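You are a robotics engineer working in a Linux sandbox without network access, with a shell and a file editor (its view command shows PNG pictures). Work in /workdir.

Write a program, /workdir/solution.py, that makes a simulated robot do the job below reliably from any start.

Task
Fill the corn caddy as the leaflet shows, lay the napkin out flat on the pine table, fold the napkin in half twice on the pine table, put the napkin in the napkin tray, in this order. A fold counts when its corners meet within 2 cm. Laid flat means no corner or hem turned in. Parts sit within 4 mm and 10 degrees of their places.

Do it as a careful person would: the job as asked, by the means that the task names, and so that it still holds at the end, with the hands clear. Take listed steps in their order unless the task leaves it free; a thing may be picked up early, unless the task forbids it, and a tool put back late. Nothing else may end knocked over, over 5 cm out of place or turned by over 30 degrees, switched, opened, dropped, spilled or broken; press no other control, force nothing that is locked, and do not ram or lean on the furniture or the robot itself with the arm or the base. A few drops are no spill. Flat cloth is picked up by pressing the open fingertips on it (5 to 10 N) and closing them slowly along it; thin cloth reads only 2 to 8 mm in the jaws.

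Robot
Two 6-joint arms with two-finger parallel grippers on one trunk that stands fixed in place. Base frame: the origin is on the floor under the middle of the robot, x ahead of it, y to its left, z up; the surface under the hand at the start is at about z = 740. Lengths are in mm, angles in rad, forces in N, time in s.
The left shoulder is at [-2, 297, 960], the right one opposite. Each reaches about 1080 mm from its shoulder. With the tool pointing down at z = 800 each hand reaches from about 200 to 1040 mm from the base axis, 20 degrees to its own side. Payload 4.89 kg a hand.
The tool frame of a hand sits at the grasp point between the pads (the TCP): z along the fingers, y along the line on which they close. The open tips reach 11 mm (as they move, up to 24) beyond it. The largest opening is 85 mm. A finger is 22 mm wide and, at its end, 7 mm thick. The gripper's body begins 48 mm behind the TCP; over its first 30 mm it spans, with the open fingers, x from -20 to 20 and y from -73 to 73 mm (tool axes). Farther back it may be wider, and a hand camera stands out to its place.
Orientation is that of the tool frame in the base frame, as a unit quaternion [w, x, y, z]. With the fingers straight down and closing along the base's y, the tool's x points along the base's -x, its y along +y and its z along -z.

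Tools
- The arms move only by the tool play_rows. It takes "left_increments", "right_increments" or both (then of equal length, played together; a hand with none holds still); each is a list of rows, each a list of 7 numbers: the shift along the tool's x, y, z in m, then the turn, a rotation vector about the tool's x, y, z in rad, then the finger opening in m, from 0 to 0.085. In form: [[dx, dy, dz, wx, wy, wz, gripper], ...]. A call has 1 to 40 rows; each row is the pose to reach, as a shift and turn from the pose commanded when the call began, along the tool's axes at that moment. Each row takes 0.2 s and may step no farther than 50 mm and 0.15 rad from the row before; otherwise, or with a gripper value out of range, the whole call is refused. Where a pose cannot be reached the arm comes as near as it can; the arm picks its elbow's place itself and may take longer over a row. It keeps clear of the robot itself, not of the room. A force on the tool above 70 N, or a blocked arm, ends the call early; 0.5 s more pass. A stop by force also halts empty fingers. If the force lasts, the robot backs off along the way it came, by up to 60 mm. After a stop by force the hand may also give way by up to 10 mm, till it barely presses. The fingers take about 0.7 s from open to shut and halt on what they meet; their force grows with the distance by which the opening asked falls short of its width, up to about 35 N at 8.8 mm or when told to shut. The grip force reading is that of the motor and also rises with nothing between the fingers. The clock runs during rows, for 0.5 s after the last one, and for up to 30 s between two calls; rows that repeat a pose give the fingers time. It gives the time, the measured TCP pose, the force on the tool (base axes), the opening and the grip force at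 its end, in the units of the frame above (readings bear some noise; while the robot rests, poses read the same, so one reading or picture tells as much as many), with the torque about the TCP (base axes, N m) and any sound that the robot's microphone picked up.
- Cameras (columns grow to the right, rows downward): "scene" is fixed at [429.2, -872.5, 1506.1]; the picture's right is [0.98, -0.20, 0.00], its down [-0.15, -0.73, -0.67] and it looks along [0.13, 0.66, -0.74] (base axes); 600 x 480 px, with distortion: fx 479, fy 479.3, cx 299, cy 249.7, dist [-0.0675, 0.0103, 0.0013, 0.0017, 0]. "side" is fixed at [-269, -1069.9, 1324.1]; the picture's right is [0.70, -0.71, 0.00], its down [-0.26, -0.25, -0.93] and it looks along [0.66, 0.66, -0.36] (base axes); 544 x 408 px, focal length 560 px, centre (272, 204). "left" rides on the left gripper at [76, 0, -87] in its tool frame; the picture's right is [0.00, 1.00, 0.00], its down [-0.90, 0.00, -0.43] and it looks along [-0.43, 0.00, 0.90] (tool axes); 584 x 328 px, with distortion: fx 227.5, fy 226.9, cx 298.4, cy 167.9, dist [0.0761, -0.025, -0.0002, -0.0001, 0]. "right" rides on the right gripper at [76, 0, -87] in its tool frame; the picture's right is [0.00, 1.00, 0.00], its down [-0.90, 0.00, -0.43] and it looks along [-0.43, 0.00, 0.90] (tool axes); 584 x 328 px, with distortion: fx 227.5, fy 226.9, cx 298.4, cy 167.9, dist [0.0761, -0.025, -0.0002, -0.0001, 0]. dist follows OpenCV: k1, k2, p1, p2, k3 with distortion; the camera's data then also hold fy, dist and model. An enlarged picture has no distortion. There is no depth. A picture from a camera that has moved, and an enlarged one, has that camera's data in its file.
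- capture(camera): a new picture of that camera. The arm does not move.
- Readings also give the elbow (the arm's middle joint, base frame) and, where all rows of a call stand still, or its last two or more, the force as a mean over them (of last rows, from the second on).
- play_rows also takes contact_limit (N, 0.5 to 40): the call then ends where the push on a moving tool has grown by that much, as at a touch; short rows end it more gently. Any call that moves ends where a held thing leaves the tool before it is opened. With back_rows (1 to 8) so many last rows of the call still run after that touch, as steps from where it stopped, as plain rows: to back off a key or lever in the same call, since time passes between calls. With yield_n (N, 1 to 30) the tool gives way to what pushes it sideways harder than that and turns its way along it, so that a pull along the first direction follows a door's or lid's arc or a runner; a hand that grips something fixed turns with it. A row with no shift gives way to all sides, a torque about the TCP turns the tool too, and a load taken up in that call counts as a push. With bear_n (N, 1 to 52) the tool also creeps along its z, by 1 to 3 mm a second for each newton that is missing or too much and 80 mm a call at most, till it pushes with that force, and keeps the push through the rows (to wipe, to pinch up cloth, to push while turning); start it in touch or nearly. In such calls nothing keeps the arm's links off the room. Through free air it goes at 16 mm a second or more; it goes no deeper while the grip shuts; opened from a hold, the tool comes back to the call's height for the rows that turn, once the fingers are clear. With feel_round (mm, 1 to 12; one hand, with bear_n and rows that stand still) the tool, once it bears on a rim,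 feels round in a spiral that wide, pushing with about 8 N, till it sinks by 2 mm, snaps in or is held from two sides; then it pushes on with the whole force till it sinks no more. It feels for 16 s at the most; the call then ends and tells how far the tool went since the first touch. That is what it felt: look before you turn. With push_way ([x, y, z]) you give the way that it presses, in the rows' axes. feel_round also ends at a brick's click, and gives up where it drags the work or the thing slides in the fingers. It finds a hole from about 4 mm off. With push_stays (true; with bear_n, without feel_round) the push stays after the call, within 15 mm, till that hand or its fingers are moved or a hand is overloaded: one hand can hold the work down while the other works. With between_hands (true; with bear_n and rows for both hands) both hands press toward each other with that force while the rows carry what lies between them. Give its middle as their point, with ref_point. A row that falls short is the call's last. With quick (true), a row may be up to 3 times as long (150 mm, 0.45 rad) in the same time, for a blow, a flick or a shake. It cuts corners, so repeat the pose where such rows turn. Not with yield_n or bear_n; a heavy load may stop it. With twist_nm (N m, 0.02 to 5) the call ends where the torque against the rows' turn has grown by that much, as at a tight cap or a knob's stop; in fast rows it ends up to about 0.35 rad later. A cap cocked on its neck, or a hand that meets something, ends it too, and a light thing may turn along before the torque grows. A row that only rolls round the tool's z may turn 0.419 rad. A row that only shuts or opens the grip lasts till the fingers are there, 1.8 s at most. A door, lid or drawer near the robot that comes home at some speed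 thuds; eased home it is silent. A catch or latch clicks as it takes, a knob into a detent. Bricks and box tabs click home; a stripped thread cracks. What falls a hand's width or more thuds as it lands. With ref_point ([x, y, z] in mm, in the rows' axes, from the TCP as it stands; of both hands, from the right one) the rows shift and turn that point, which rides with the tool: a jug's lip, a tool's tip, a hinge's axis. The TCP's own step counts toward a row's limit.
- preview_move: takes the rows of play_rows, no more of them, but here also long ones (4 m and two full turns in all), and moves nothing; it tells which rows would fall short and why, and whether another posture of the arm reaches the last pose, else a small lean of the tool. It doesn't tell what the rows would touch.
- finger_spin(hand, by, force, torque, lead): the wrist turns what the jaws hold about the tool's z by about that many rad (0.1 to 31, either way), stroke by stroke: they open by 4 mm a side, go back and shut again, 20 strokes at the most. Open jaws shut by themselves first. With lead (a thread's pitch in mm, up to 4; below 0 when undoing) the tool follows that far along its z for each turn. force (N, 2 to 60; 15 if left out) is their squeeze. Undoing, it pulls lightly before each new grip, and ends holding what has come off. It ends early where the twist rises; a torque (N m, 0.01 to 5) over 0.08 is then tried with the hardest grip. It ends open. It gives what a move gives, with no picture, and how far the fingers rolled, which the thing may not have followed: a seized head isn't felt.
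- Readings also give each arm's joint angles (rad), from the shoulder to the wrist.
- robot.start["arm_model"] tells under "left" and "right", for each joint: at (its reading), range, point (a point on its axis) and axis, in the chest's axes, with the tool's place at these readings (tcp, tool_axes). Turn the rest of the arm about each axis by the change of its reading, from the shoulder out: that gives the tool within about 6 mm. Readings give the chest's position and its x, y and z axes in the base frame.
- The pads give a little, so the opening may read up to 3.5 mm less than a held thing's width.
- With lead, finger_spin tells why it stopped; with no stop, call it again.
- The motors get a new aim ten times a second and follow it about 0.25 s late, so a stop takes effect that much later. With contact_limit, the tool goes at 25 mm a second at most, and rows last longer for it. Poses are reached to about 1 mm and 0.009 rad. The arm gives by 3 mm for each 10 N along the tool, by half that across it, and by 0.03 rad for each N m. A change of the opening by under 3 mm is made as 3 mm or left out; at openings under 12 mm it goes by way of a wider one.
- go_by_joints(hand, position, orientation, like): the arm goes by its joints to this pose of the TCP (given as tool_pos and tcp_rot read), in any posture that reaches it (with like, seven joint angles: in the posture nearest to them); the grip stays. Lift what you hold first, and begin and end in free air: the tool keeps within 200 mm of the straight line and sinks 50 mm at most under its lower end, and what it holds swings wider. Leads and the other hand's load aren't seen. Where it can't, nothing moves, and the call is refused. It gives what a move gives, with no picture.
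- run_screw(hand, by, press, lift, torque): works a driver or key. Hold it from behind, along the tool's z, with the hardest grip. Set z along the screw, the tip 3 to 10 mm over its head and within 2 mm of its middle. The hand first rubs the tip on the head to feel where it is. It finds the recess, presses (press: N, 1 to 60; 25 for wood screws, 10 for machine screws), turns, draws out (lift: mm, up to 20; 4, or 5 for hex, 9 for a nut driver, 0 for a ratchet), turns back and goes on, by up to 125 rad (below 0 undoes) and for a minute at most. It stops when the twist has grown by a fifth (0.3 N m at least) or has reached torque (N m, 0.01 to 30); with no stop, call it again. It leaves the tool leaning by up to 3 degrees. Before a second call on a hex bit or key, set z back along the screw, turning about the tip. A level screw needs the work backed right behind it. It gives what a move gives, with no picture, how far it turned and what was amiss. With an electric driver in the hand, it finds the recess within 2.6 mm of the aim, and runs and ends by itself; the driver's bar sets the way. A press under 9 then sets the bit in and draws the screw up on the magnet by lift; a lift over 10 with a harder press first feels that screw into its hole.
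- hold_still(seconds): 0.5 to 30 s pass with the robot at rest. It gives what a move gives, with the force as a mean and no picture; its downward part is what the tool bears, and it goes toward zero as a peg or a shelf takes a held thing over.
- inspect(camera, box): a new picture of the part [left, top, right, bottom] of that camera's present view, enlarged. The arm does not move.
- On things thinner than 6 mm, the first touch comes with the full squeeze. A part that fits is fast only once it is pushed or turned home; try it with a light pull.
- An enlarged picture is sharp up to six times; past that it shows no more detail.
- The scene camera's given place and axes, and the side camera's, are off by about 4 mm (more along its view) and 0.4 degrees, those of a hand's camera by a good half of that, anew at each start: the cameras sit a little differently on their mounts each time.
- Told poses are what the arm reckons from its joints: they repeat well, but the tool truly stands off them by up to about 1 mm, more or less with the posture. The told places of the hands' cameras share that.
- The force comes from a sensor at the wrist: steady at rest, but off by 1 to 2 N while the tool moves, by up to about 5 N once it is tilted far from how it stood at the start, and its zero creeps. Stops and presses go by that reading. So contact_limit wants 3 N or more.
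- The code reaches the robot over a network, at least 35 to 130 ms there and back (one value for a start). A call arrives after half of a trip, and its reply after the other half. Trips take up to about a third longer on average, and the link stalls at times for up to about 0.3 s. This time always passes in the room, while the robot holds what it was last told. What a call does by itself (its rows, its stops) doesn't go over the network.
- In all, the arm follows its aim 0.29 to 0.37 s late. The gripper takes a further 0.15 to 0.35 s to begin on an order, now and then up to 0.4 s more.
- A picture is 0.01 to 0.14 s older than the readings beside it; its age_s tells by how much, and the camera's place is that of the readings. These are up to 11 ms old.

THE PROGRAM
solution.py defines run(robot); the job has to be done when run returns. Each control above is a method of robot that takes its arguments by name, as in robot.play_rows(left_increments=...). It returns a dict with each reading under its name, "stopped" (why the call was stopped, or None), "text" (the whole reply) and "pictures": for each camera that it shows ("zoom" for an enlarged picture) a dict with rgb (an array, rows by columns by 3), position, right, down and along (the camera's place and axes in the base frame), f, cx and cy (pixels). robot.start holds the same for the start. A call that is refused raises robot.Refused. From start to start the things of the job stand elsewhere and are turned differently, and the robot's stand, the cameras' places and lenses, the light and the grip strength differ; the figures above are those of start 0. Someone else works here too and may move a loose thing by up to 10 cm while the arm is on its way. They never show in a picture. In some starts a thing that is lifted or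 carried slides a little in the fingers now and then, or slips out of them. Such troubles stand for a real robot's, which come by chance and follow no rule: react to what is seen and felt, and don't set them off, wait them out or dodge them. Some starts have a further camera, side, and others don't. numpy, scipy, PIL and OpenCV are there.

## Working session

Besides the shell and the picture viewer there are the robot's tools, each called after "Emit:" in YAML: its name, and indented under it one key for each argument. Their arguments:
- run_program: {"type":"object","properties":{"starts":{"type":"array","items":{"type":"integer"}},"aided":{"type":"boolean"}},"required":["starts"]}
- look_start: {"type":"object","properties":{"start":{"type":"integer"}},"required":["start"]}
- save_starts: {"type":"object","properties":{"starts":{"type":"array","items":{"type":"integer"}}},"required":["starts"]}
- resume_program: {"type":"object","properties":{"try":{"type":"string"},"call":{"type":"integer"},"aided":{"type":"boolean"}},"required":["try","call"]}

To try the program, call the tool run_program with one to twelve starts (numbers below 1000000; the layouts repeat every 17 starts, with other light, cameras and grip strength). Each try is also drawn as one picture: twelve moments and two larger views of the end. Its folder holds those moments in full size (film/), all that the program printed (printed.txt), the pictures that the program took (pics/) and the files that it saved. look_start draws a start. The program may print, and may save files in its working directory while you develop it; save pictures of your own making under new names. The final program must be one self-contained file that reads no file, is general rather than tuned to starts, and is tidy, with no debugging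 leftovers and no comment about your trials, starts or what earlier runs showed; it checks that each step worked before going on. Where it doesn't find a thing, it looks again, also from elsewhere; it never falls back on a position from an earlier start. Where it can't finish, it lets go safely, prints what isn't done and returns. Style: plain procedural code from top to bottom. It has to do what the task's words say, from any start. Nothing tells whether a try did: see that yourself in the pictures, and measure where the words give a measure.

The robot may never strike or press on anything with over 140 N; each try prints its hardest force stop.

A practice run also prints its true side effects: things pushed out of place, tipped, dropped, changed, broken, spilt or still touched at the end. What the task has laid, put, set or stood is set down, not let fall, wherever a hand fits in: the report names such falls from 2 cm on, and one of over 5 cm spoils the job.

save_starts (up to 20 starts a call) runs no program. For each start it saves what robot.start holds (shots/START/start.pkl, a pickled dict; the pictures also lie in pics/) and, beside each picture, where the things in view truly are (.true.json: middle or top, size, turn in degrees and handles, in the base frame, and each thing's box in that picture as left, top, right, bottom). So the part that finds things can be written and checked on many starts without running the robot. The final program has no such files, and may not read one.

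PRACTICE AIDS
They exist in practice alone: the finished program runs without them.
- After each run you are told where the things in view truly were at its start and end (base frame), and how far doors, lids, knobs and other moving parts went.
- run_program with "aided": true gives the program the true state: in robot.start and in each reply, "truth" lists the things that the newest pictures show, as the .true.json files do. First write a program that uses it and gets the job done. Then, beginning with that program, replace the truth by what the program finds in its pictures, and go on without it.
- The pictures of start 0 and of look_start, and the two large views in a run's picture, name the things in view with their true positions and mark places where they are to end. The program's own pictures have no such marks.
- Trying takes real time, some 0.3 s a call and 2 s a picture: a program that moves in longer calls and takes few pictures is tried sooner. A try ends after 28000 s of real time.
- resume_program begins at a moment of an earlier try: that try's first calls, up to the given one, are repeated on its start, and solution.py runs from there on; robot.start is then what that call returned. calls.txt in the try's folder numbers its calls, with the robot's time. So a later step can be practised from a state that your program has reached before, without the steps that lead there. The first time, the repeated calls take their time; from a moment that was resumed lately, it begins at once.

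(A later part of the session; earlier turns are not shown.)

View /workdir/v/m.png

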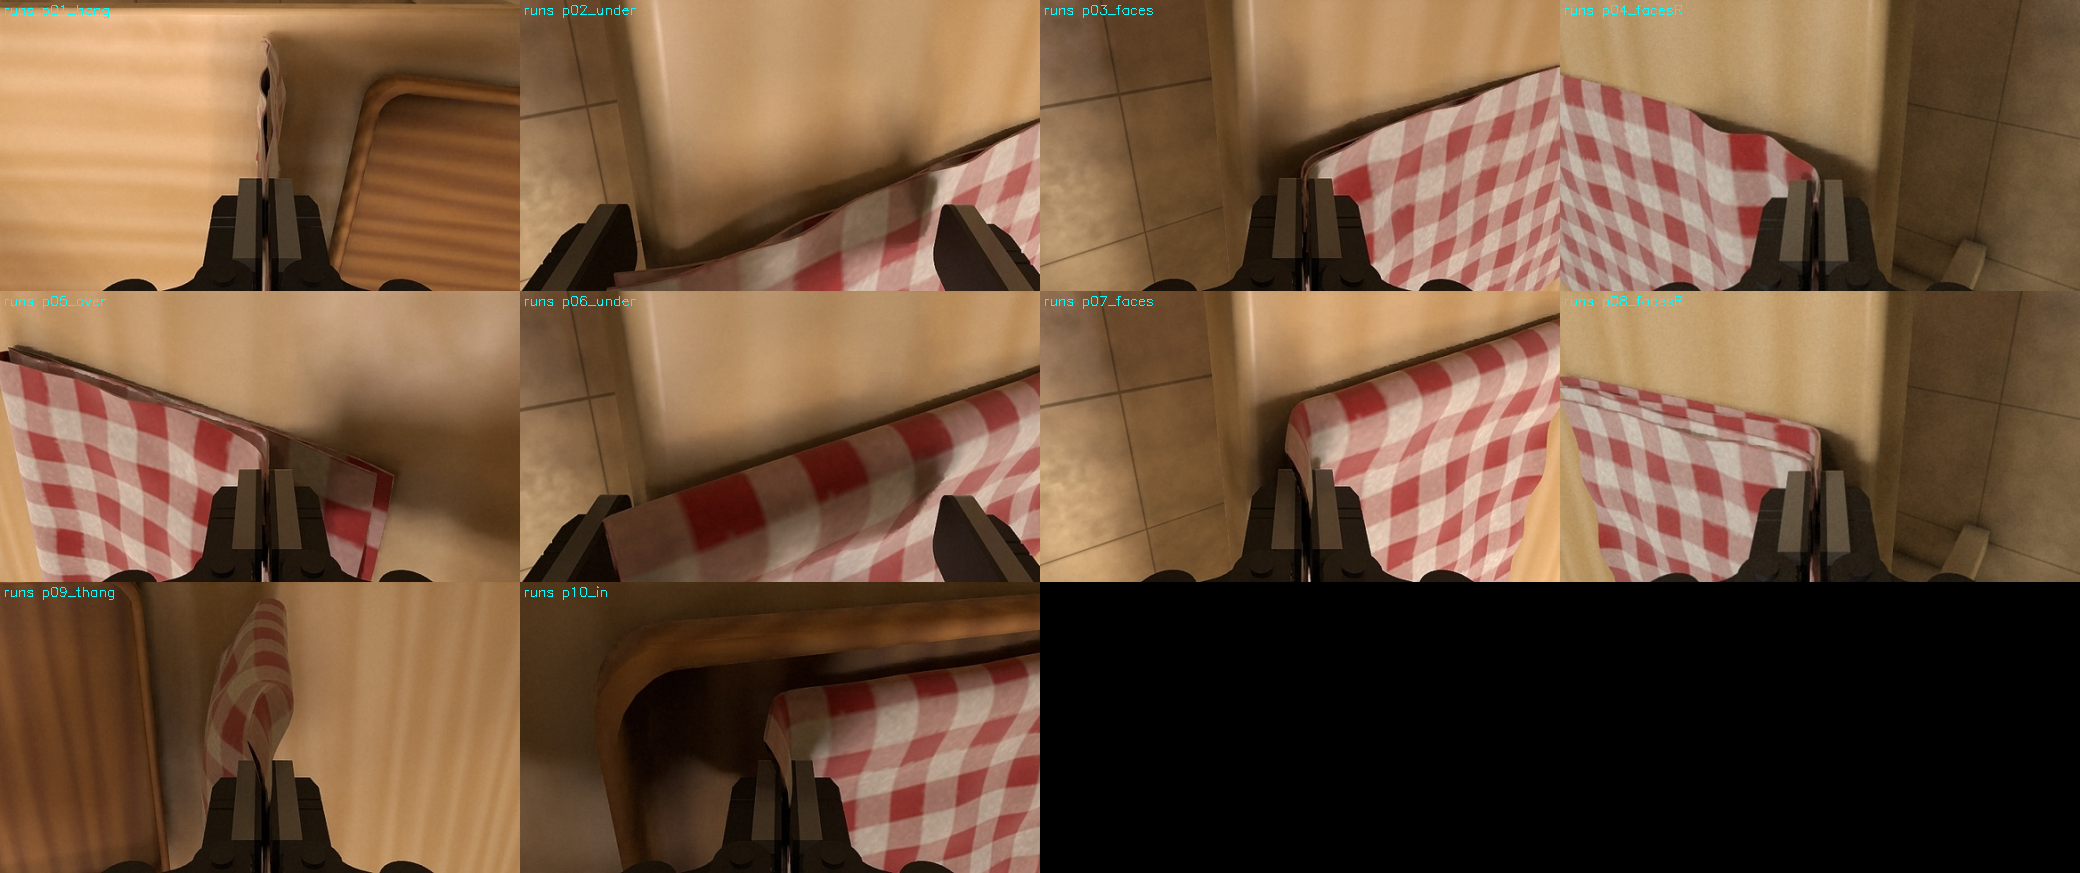

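```bash
cd /workdir && ls src dev && wc -l src/*.py dev/*.py
```

```text
dev:
base0.py
c1.py
c2.py
c3.py
caddytools.py
cam.py
cloth.py
col.npy
devtools.py
dv.py
e1.py
e10.py
e11.py
e12.py
e13.py
e14.py
e15.py
e16.py
e2.py
e3.py
e4.py
e5.py
e6.py
e7.py
e8.py
e9.py
fake.py
fit021.pkl
fitdev.py
flatview.py
kin.py
kv.py
last.sh
logs.sh
maps.py
mm.py
mont.py
n1.py
names.py
nap0.py
nap_v1.py
nap_v2.py
nap_v3.py
off.py
p2.py
prim.py
sum.sh
t.py
t2.py
t3.py
t4.py
t5.py
t6.py
t7.py
t8.py
t9.py

src:
10_base.py
20_shapes.py
30_finding.py
35_survey.py
40_caddy.py
50_cloth.py
60_napkin.py
   209 src/10_base.py
   225 src/20_shapes.py
   231 src/30_finding.py
   172 src/35_survey.py
   342 src/40_caddy.py
   158 src/50_cloth.py
   515 src/60_napkin.py
    82 dev/base0.py
    38 dev/c1.py
     9 dev/c2.py
    14 dev/c3.py
    18 dev/caddytools.py
    37 dev/cam.py
   148 dev/cloth.py
    83 dev/devtools.py
    26 dev/dv.py
    16 dev/e1.py
    36 dev/e10.py
    30 dev/e11.py
   128 dev/e12.py
    37 dev/e13.py
    22 dev/e14.py
     3 dev/e15.py
    18 dev/e16.py
    15 dev/e2.py
    64 dev/e3.py
    14 dev/e4.py
   102 dev/e5.py
   179 dev/e6.py
   184 dev/e7.py
    43 dev/e8.py
    54 dev/e9.py
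    27 dev/fake.py
    40 dev/fitdev.py
    18 dev/flatview.py
    29 dev/kin.py
    18 dev/kv.py
    16 dev/maps.py
    14 dev/mm.py
    16 dev/mont.py
     8 dev/n1.py
    17 dev/names.py
   158 dev/nap0.py
   279 dev/nap_v1.py
   329 dev/nap_v2.py
   515 dev/nap_v3.py
     7 dev/off.py
    82 dev/p2.py
    18 dev/prim.py
    19 dev/t.py
     7 dev/t2.py
    13 dev/t3.py
    10 dev/t4.py
    14 dev/t5.py
    10 dev/t6.py
    16 dev/t7.py
    14 dev/t8.py
    12 dev/t9.py
  4958 total
```

```bash
cd /workdir && cat src/60_napkin.py
```

```text
# ---------------------------------------------------------------- looking for the tray and the napkin

def look_down(hand, at, back):
    """Holds a hand's camera high over the table, `back` from `at` towards its own side, with the other hand out of the way."""
    side = 1 if hand == 'left' else -1
    spot = min(at[0], state['edge'] + 340), at[1] + side * (back - 76)
    hurry([{HANDS[hand == 'left']: (at_height(state['lane'] - (30, side * 300), 1000), down(side * 70), 85),
            hand: (at_height(spot, 1153), down(-side * 90), 85)}, {hand: ()}])


def square_round(centre, half, z=TABLE):
    return at_height(centre, z) + half * np.array([(1, 1, 0), (-1, 1, 0), (-1, -1, 0), (1, -1, 0)])


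def footprint(base):
    return SHAPES[base['kind']]['pieces'][0]['half'] * (1, 1, 0)


def find_tray():
    """Looks for the tray, first where it was last seen, and lays out the lane: the clear strip between it and the caddy."""
    last = [state['tray']['p'][:2]] if 'tray' in state else []
    for spot in last + [state['lane'] + shift for shift in ((-50, 300), (-50, 100), (-50, 520), (100, 300))]:
        look_down('left', spot, 100)
        tray = find_base('tray', [photo(None, 'left')], spot, 330)
        if tray:
            look_down('left', tray['p'], 60)
            tray = find_base('tray', [photo(square_round(tray['p'], 165), 'left')], tray['p'], 120)
        if tray:
            state['tray'] = thing('tray', at_height(tray['p'], TABLE), turned(UP, wrap(heading(tray['R'][:, 0]), 90)))
            low = max(base['p'][1] + np.abs(base['R'][1]) @ footprint(base) for base in (state['caddy'], *state['board']))
            state['lane'][1] = (low + tray['p'][1] - np.abs(tray['R'][1]) @ footprint(tray)) / 2
            dev_tray(tray, low)  #dev
            return True
    return False


def beside(base, points):
    """How far the points lie outside the outline of the caddy, the board or the tray."""
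    return (np.abs((points - base['p'][:2]) @ base['R'][:2, :2]) - footprint(base)[:2]).max(-1)


def room_at(points):
    """How much bare table there is round each of the points."""
    bases = state['caddy'], state['tray'], *state['board']
    return np.min([points[..., 0] - state['edge']] + [beside(base, points) for base in bases], 0)


def look_at_napkin(at, back=128, z=TABLE + 2):
    """Maps the napkin from above, with its uppermost layer taken to be at height `z`."""
    hand = HANDS[int(at[1] < state['lane'][1] + 150)]
    look_down(hand, at, back)
    rgb, seen, origin = top_map(photo(square_round(at, 100 + back), hand), at, 300, z)
    cloth = cloth_map(rgb, seen)
    if cloth:
        cloth['origin'] = origin
    dev_view(rgb, seen, origin, cloth)  #dev
    return cloth


def find_napkin():
    """Looks for the napkin in the lane and then beside it, and once more if it was not all in view."""
    for shift in ((0, 0), (-40, 320), (0, -320), (110, 0), (0, 600)):
        cloth = look_at_napkin(state['lane'] + shift)
        if cloth and cloth['cut']:
            cloth = look_at_napkin(cloth['middle'] + cloth['origin']) or cloth
        if cloth:
            return cloth
    return None


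# ---------------------------------------------------------------- holding the napkin

ON_TABLE = TABLE + TIP + 5          # TCP height with the fingertips just above the cloth


def abreast(centre, facing, span, z, opening=None, rows=1, tilt=0):
    """A leg with the fingertips of both hands on a line through `centre` that lies across `facing`."""
    across = towards(facing + 90)
    leg = {'rows': rows}
    for hand, side in zip(HANDS, (1, -1)):
        R = turned([*across, 0], -tilt) @ down(facing - side * 90)
        leg[hand] = (at_height(centre + side * across * span / 2, z - TIP) - TIP * R[:, 2], R, opening)
    return leg


def line_of(left, right):
    return (left + right) / 2, wrap(heading(left - right) - 90), dist(left, right)


def hands_line():
    return line_of(*[(p + TIP * R[:, 2])[:2] for p, R in map(pose, HANDS)])


def hands_for(p, q):
    """The two points as (left, right) for two hands at once, or None where the arms or the fingers have no room for that."""
    options = []
    for left, right in ((p, q), (q, p)):
        facing = line_of(left, right)[1]
        reach = max(dist(left, ARM_AXIS['left']), dist(right, ARM_AXIS['right']))
        wrists = left + 100 * unit((60, 290) - left), right + 100 * unit((60, -290) - right)
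        room = min(dist(a, b) for a in (left, wrists[0]) for b in (right, wrists[1]))
        if -93 <= facing <= 112 and reach < 885 and room > 128 and room_at(np.array([p, q])).min() > 13:
            options.append((abs(facing) + reach / 10, left, right))
    return min(options, key=lambda option: option[0])[1:] if options else None


def holding(hand):
    return 0.6 < width(hand) < 20


def closing(opening):
    """The openings, row by row, by which the fingers shut slowly."""
    return [*np.linspace(opening, 13, int((opening - 13) / 3.3) + 1), 0, 0, 0]


def press_shut(hands, force, resting=()):
    """Presses the open fingertips on the cloth and draws them slowly together; `resting` hands only press."""
    legs = [{**{h: () for h in resting}, **{h: (pose(h)[0] + pose(h)[1][:, 0] * 0.4 * (-1) ** k, None, gap) for h in hands}}
            for k, gap in enumerate(closing(max(state['opening'][h] for h in hands)))]
    if not glide(legs, bear_n=force):
        glide([{h: (pose(h)[0] + UP, None, 0) for h in hands}])


def come_down(left, right, opening, clear=0, tilt=0):
    """Brings the fingertips to just above two points of the cloth, and tells whether they got there."""
    centre, facing, span = line_of(left, right)
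    goal = abreast(centre, facing, span, ON_TABLE + clear, rows=2, tilt=tilt)
    hurry([abreast(centre, facing, max(span, 240), 900, opening), abreast(centre, facing, span, 840, tilt=tilt), goal])
    if not all(dist(pose(h)[0], goal[h][0]) < 7 for h in HANDS): log('SHORT', info())  #dev
    return all(dist(pose(h)[0], goal[h][0]) < 7 for h in HANDS)


def rise():
    hurry([{h: (at_height(pose(h)[0], max(pose(h)[0][2], 865)),) for h in HANDS}])


def pinch(left, right, opening, force, shifts):
    """Pinches the cloth up at two points; a hand that gets nothing tries again, wider and shifted."""
    if not come_down(left, right, opening):
        return False
    aims = dict(zip(HANDS, (left, right)))
    press_shut(HANDS, force)
    log('pinch', opening, force, info())  #dev
    for k in (1, 2, 3):
        again = {h: aims[h] + k * shift for h, shift in zip(HANDS, shifts) if width(h) < 1.1}
        if again:
            glide([{h: (at_height(p, ON_TABLE + 12),) for h, p in again.items()},
                   {**{h: (None, None, opening + 5 * k) for h in again}, 'rows': 3},
                   {**{h: (at_height(p, ON_TABLE),) for h, p in again.items()}, 'rows': 2}])
            press_shut(list(again), force + 4)
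            log('retry', info())  #dev
    return all(holding(h) for h in HANDS)


def carry(legs, **options):
    return glide(legs, carrying=True, **options) and all(holding(h) for h in HANDS)


def open_and_rise(opening):
    glide([{**{h: (None, None, opening) for h in HANDS}, 'rows': 3}, {h: () for h in HANDS}])
    rise()


def lay_down_held():
    """Lays whatever the hands still hold of the napkin down in the lane, and lets go."""
    log('LOST', info())  #dev
    holders, lane = [h for h in HANDS if holding(h)], state['lane']
    lifted = any(pose(h)[0][2] > 850 for h in holders)
    if lifted and len(holders) == 1:
        hand = holders[0]
        side = 1 if hand == 'left' else -1
        hurry([{HANDS[hand == 'left']: (at_height(lane - (30, side * 330), 1080), down(side * 70), 85),
                hand: (at_height(lane - (130, 0), 1200), down(-side * 90))}])
        glide([{hand: (at_height(lane + (190, 0), 790),)}, {hand: (at_height(lane + (200, 0), ON_TABLE + 2),)}])
    elif lifted:
        span = hands_line()[2]
        glide([abreast(lane - (90, 0), 0, span, 1100), abreast(lane + (150, 0), 0, span, ON_TABLE + 4)])
    elif holders:
        glide([{h: (at_height(pose(h)[0], ON_TABLE + 2),) for h in holders}], contact_limit=6)
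    open_and_rise(50)


def pull(points, ends, tilt=0):
    """Presses the shut fingertips on two points of the uppermost layer and slides them to `ends`."""
    pair = hands_for(*points)
    if pair and come_down(*pair, 0, 3, tilt):
        left, right = ends if dist(pair[0], points[0]) < 1 else ends[::-1]
        glide([{**{h: () for h in HANDS}, 'rows': 3}, abreast(*line_of(left, right), ON_TABLE + 3, rows=6, tilt=tilt)], bear_n=5)
    rise()


# ---------------------------------------------------------------- laying the napkin flat

FLAP = 46                           # pinches stay this far from a hem, so that they crease no corner


def footing(cloth, point, along, opening):
    """The place near `point` where both open fingertips stand on the cloth, clear of everything else."""
    near = point + np.dstack(np.meshgrid(np.arange(-50, 51, 1.5), np.arange(-50, 51, 1.5))).reshape(-1, 2)
    half = opening / 2
    feet = near[:, None] + [a * along + b * left_of(along) for a in (-8, 0, 8) for b in (-half - 5, -half, 0, half, half + 5)]
    cover = sample(cloth['mask'], feet).mean(1) - (room_at(feet + cloth['origin']).min(1) < 9)
    return near[np.argmax(cover * 120 - dist(near, point))] + cloth['origin']


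def choose_hem(cloth, way):
    """The hands' points at the best hem, its inward direction and whether it is a whole side.

    The hem that trailed when the napkin was last drawn along `way` is preferred: the other one may be turned under.
    """
    best = None
    for score, a, b, straight in hems(cloth) if cloth['share'] > 0.33 else []:
        along = unit(b - a)
        inward = left_of(along)
        score *= 1 + 0.12 * way * inward[0] + 0.06 * np.random.rand()
        if score > (best[0] if best else 120):
            points = hands_for(footing(cloth, a + 14 * along + FLAP * inward, along, 40),
                               footing(cloth, b - 14 * along + FLAP * inward, along, 40))
            if points:
                best = score, points, inward, dist(a, b) > 305 and straight > 0.9
    return best and best[1:]


def choose_tips(cloth):
    """The hands' points near two tips of a heap that have all the rest on one side, and the way to that rest."""
    points, sharp = tips(cloth)
    best = None
    for i in range(len(points)):
        for j in range(i):
            along = unit(points[i] - points[j])
            inward = left_of(along) * np.sign((cloth['middle'] - points[i]) @ left_of(along))
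            score = sharp[i] + sharp[j] + ((cloth['outline'] - points[i]) @ inward).min() / 200 + 0.05 * np.random.rand()
            if dist(points[i], points[j]) > 140 and (best is None or score > best[0]):
                pair = hands_for(*[footing(cloth, p + 36 * unit(cloth['middle'] - p), along, 44) for p in points[[i, j]]])
                if pair:
                    best = score, pair, inward, False
    return best and best[1:]


def fetch(cloth):
    """Takes the napkin by one hand, from the table or out of the tray, and drapes it along the lane."""
    depth = cv2.distanceTransform(cloth['mask'], cv2.DIST_L2, 5)
    spots = np.argwhere(depth > min(30, depth.max() - 1))[:, ::-1]
    places = spots + cloth['origin']
    room = np.clip(np.maximum(room_at(places), -beside(state['tray'], places) - 6), 0, 45)
    place = places[np.argmax(8 * room + dist(spots, cloth['middle']) + (spots @ np.random.randn(2)) / 8)]
    hand = min(HANDS, key=lambda h: dist(place, ARM_AXIS[h]))
    side = 1 if hand == 'left' else -1
    log('FETCH', hand, place.round())  #dev
    hurry([{HANDS[hand == 'left']: (at_height(state['lane'] - (30, side * 400), 1050), down(side * 70)),
            hand: (at_height(place, 950), down(-side * 90), 52)}, {hand: (at_height(place, 805),)}])
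    glide([{hand: (at_height(place, ON_TABLE - 4),)}], contact_limit=4)
    press_shut([hand], 10)
    glide([{hand: (at_height(place, 1120),)}], carrying=True)
    lay_down_held()


def spread(points, inward, whole_side, heap):
    """Lifts the napkin by two points and drapes it along the lane. Gives the way it was drawn along x, or 0."""
    along = unit(points[0] - points[1])
    way = -1 if inward @ towards(line_of(*points)[1]) > 0 else 1
    if not pinch(*points, 44 if heap else 40, 9, (3 * inward - 4 * along, 3 * inward + 4 * along)):
        lay_down_held()
        return 0
    centre, facing, span = hands_line()
    lane, ahead = state['lane'], np.array([way, 0.0])
    top, start = (1095, lane - 190 * ahead) if whole_side else (1185, lane - (45, 0) - 155 * ahead)
    over = centre + 90 * inward
    over[0] = np.clip(over[0], lane[0] - 200, lane[0] + 140)
    held = carry([abreast(centre + 20 * inward, facing, span - 5, 830, rows=2), abreast(over, 0.7 * facing, span - 6, 1060),
                  abreast(start, 0, max(span - 7, 150), top)], step=70, turn=0.22, quick=True)
    if held and not whole_side:
        glide([abreast(start, 0, SIDE - 5, top)], contact_limit=3)
        span = hands_line()[2] - 6
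    legs = [abreast(start, 0, span - 4, min(top, 1150) - 25, rows=2)]
    if whole_side and way < 0:
        end = np.array([state['edge'] - 8, lane[1]])
        legs += [abreast(end + (50, 0), 0, span - 3, 810, tilt=-15), abreast(end, 0, span - 2, ON_TABLE + 9, rows=2, tilt=-20)]
    else:
        end = lane + (140 if heap else 165) * ahead
        legs += [abreast(end - 40 * ahead, 0, span - 3, 818), abreast(end, 0, span - 2, 806, rows=2),
                 abreast(end - 18 * ahead, 0, span - 2, ON_TABLE + 2, rows=3)]
    if not (held and carry(legs)):
        lay_down_held()
        return 0
    open_and_rise(44)
    return way


def end_of(box, way, inset, depth):
    """The two points, left first, that lie `inset` along and `depth` behind the side of the box that faces `way` along x."""
    right, left = sorted(box[np.argsort(-way * box[:, 0])[:2]], key=lambda p: p[1])
    along = unit(left - right)
    inward = way * left_of(along)
    points = []
    for corner, side in ((left, -1), (right, 1)):
        line = corner + depth * inward + side * np.arange(inset, inset + 90, 3)[:, None] * along
        points.append(line[np.argmax(room_at(line) > 15)])
    return points, inward


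def drag(box, way, length):
    """Drags the napkin by its end that faces `way` along x, and straightens it in the lane."""
    points = end_of(box, way, 36, 36)[0]
    centre, facing, span = line_of(*points)
    end = np.array([np.clip(centre[0] + way * length, state['edge'] + 45, state['edge'] + 425),
                    centre[1] + np.clip(state['lane'][1] - box[:, 1].mean(), -30, 30)])
    half = towards(facing / 3 + 90) * (span + 8) / 2
    pull(points, (end + half, end - half), -20 if way < 0 else 0)


def smooth_end(box, way):
    """Holds one end of the napkin taut under one finger of each hand, and strokes its corners out with the other."""
    points, inward = end_of(box, way, 11, 56)
    if hands_for(*points) and come_down(*points, 14, 3, 3 * way):
        apart = {h: pose(h)[0] + at_height(4 * unit(p - np.mean(points, 0)), 0) for h, p in zip(HANDS, points)}
        glide([{**{h: () for h in HANDS}, 'rows': 2}] +
              [{h: (p - at_height(inward, 0) * (gap - 14) / 2, None, gap) for h, p in apart.items()}
               for gap in (14, 22, 30, 38, 46, 53, 53, 53, 62)], bear_n=5)
    rise()


def flaws(sheet):
    """How far the worst hem, and the worst corner, of the uppermost layer falls short."""
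    short = np.clip(-sheet['excess'], 0, None)
    return short[:, 2:-2].max(), (short[:, 0] - np.hypot(short[:, 2], np.roll(short[:, -3], 1))).max()


def lay_flat():
    """Spreads the napkin until it is seen to lie flat, square in the lane. Gives its sheet, or None."""
    way, misses, done = 0, 0, set()
    for attempt in range(36):
        cloth = find_napkin()
        if cloth is None:
            return None
        if dev_late(): return None  #dev
        sheet, box = top_layer(cloth, 0), box_of(cloth) + cloth['origin']
        size, near = np.ptp(box, axis=0), box[:, 0].min() - state['edge']
        square = cloth['share'] > max(0.86 * cv2.contourArea(np.float32(box)) / SIDE ** 2, 0.64) and size[1] > 315
        hem, corner = flaws(sheet) if sheet else (SIDE, SIDE)
        if way and square and 'dragged' not in done:
            log('DRAG', -way)  #dev
            drag(box, -way, 115 if near < 10 else np.clip(385 - size[0], 50, 120))
            done.add('dragged')
        elif hem < 17 and 'smoothed' not in done:
            log('SMOOTH')  #dev
            smooth_end(box, 1)
            smooth_end(box, -1)
            done.add('smoothed')
        elif hem < 10 and corner < 6.5 and cloth['share'] > 0.93 and hands_for(*midline(sheet)):
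            return sheet
        else:
            choice = choose_hem(cloth, way)
            heap, choice = not choice, choice or choose_tips(cloth)
            log('PASS', choice and (choice[1].round(1), bool(choice[2]), heap))  #dev
            way, done = spread(*choice, heap) if choice and misses < 2 else 0, set()
            if not choice or misses >= 2:
                fetch(cloth)
            misses = 0 if way else (misses + 1) % 3
    return None


# ---------------------------------------------------------------- folding the napkin and putting it away

def midline(sheet):
    """The two points, near one first, at which the flat napkin is pinched for its first fold."""
    near, far = sheet['rim'][[1, 3], 12]
    insets = 15 - np.minimum(sheet['excess'][[1, 3], 12], 0)
    return near + insets[0] * unit(far - near), far - insets[1] * unit(far - near)


def let_slide_out(ahead, tilt, opening=22):
    """Opens the leaning hands off the finger that lies under the fold, and draws that finger out forwards."""
    lean = np.radians(tilt)
    places = {h: pose(h)[0] + np.r_[-np.cos(lean) * ahead, np.sin(lean)] * opening / 2 for h in HANDS}
    glide([{**{h: (places[h], None, opening) for h in HANDS}, 'rows': 3}, {h: () for h in HANDS},
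           {**{h: (places[h] + np.r_[ahead * 0.6 * tilt, 4],) for h in HANDS}, 'rows': 3},
           {h: (places[h] + np.r_[ahead * 0.6 * tilt, 95],) for h in HANDS}])


def fold_over(facing, ahead, end, run, taut, bite, lean):
    """With the fold line `bite` deep in the fingers: lifts the napkin clear and draws it down along `ahead` to `end`."""
    centre, was, span = hands_line()
    hang = ON_TABLE + SIDE / 2 - bite
    start, tilt = end - run * ahead, -lean * np.sign(ahead @ towards(facing))
    held = carry([abreast(centre, was, span - 1, 800, rows=2), abreast(centre, was, span - 1, 860, rows=2),
                  abreast(centre, was, taut, hang + 18, rows=2),
                  abreast(start, facing, taut, hang + 18, rows=4), abreast(start, facing, taut, hang + 10, rows=2)])
    peek('hang')  #dev
    if held and carry([abreast(start + 0.3 * run * ahead, facing, taut, hang - 32, rows=3, tilt=0.4 * tilt),
                       abreast(end - 0.3 * run * ahead, facing, taut, 795, tilt=0.85 * tilt),
                       abreast(end - 30 * ahead, facing, taut, 778, rows=2, tilt=tilt),
                       abreast(end, facing, taut, ON_TABLE + 5, rows=2, tilt=tilt)]):
        let_slide_out(ahead, lean)
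    else:
        lay_down_held()


def misfit(half):
    """For each free corner of the halved napkin, far one first: the shift that would lay it on the corner beneath."""
    rim, excess = half['rim'], half['excess']
    along = unit(rim[2, -1] - rim[2, 0])
    shifts = []
    for out, skew, end, hem, fold in ((along, rim[0, 0] - rim[2, -1], excess[3, 21], excess[0, 2], excess[2, 22]),
                                      (-along, rim[0, -1] - rim[2, 0], excess[1, 3], excess[0, 22], excess[2, 2])):
        shifts.append(out * (end if end > 3 else min(3 - skew @ out, 0)) + left_of(along) * (hem if hem > 3 else -2 * max(fold, 0)))
    return np.array(shifts)


def first_fold(sheet):
    """Folds the flat napkin over the midline that runs away from the robot. Gives the upper half if the corners meet."""
    points = hands_for(*midline(sheet))
    along = unit(points[0] - points[1])
    if not pinch(*points, 42, 12, (-4 * along, 4 * along)):
        return lay_down_held()
    _, facing, span = hands_line()
    fold_over(90 * np.sign(facing), towards(-90), state['lane'] + (-15, -50), 220, span + SIDE - 32 - dist(*points), 17, 30)
    for attempt in range(3):
        cloth = look_at_napkin(state['lane'] + (0, 20), 110, TABLE + 4)
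        half = cloth and top_layer(cloth, 1)
        if not half or half['beyond'] > 25:
            return None
        shifts = misfit(half)
        log('misfit', shifts.round().ravel())  #dev
        if dist(shifts, 0).max() < 6.5 or attempt == 2:
            break
        corners = half['rim'][0, [0, -1]]
        points = corners + 34 * unit(half['rim'][2, [-1, 0]] - corners) + 24 * unit(corners[::-1] - corners)
        pull(points, points + shifts + 1.5 * unit(shifts))
    return half if dist(shifts, 0).max() < 13 and flaws(half)[1] < 8 else None


def corner_gap(quarter, way):
    """How far apart the four corners of the folded napkin are, going by how the lower layers stand out round the top one."""
    excess = quarter['excess'] if way < 0 else quarter['excess'][[0, 3, 2, 1], ::-1]
    lengthwise = max(excess[3, 19:22].max(), 0) + 2 * max(excess[1, 3:6].mean() + 1, 0)
    crosswise = max(excess[0, 3:6].max(), 0) + max(excess[2, 19:22].max() + 1, 0)
    log('gap', np.round([excess[3, 19:22].max(), excess[1, 3:6].mean(), excess[0, 3:6].max(), excess[2, 19:22].max(), quarter['beyond'], np.hypot(lengthwise, crosswise)]))  #dev
    return np.hypot(lengthwise, crosswise)


def second_fold(half, way):
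    """Folds the halved napkin over its short midline, drawing it down along `way`. Gives its outline if the corners meet.

    The right hand pinches at the folded edge. The left one shuts on the open edge while the right one
    drags the napkin along, so that the table doesn't hold the lower layer back.
    """
    left, right = half['rim'][[0, 2], 12]
    along, opening = unit(right - left), state['bite']
    if not come_down(left + 18 * along, right - 11 * along, opening):
        return lay_down_held()
    press_shut(['right'], 10, ['left'])
    log('F', info())  #dev
    p, q, openings = pose('left')[0], pose('right')[0], [opening] + closing(opening)
    glide([{h: () for h in HANDS}] +
          [{'left': (p + at_height(6 * k * along, 0), None, gap), 'right': (q + at_height((6 * k + 3) * along, 0),)}
           for k, gap in enumerate(openings, 1)] + [{h: () for h in HANDS}], bear_n=14)
    peek('slid')  #dev
    fold_over(0, np.array([way, 0.0]), state['lane'] + (150 * way - 20, 10), 320, hands_line()[2] - 1, 22, state['lean'])
    cloth = look_at_napkin(state['lane'] + (80 * way - 20, 10), 50, TABLE + 7)
    quarter = cloth and top_layer(cloth, 2)
    return box_of(cloth) + cloth['origin'] if quarter and corner_gap(quarter, way) < state['most'] else None


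def into_tray(box, way):
    """Takes the folded napkin by its last fold and draws it in over the tray's rim, which keeps its free edges straight.

    One finger of each hand holds the napkin down while the other, on the table, shoves the fold up against it.
    Tells whether it then lies folded in the tray.
    """
    points, inward = end_of(box, way, 16, 12)
    if not (find_tray() and come_down(*points, 36, 4, -6 * way)):
        return lay_down_held()
    glide([{h: (pose(h)[0] + at_height(inward * (36 - max(gap, 6)) / 2, 0), None, gap) for h in HANDS}
           for gap in [36] + closing(36)], bear_n=8)
    peek('shoved')  #dev
    centre, was, span = hands_line()
    tray, facing = state['tray']['p'][:2], heading(state['tray']['R'][:, 0])
    ahead = way * towards(facing)

    def over_tray(forward, z, lean, rows):
        return abreast(tray + forward * ahead, facing, span - 2, z, None, rows, -way * lean)
    held = carry([abreast(centre + 10 * inward, was, span - 2, 800, rows=2), abreast(centre + 70 * inward, was, span - 2, 975),
                  over_tray(-160, 975, 30, 1), over_tray(-160, 926, 30, 3)])
    peek('thang')  #dev
    if not (held and carry([over_tray(-105, 918, 30, 2), over_tray(-50, 880, 30, 2), over_tray(0, 830, 25, 2),
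                            over_tray(45, 795, 20, 2), over_tray(66, ON_TABLE + 11, 15, 2)])):
        return lay_down_held()
    peek('in')  #dev
    let_slide_out(ahead, 15, 30)
    cloth = look_at_napkin(tray, 50, TABLE + 13)
    quarter = cloth and top_layer(cloth, 2, towards(facing + 90))
    return bool(quarter and corner_gap(quarter, way) < state['most'] and beside(state['tray'], cloth['outline'] + cloth['origin']).max() < 0)


def put_napkin_away():
    """Lays the napkin flat, folds it twice and puts it in the tray, starting over when a step fails. Gives what is not done."""
    state['lane'] = np.array([state['edge'] + 234, state['caddy']['p'][1] + 320])
    if not find_tray():
        return 'the tray was not found, and the napkin was left alone'
    way = 1 if dist(state['tray']['p'][:2], ARM_AXIS['left']) < 385 else -1
    for attempt in range(6):
        sheet = lay_flat()
        if sheet is None:
            return 'the napkin is not laid flat, folded or put in its tray'
        log('FOLD1')  #dev
        half = first_fold(sheet)
        if half: log('FOLD2')  #dev
        box = second_fold(half, way) if half else None
        if box is not None: log('TRAY')  #dev
        if box is not None and into_tray(box, way):
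            return None
    return 'the napkin is not neatly folded in its tray'
```

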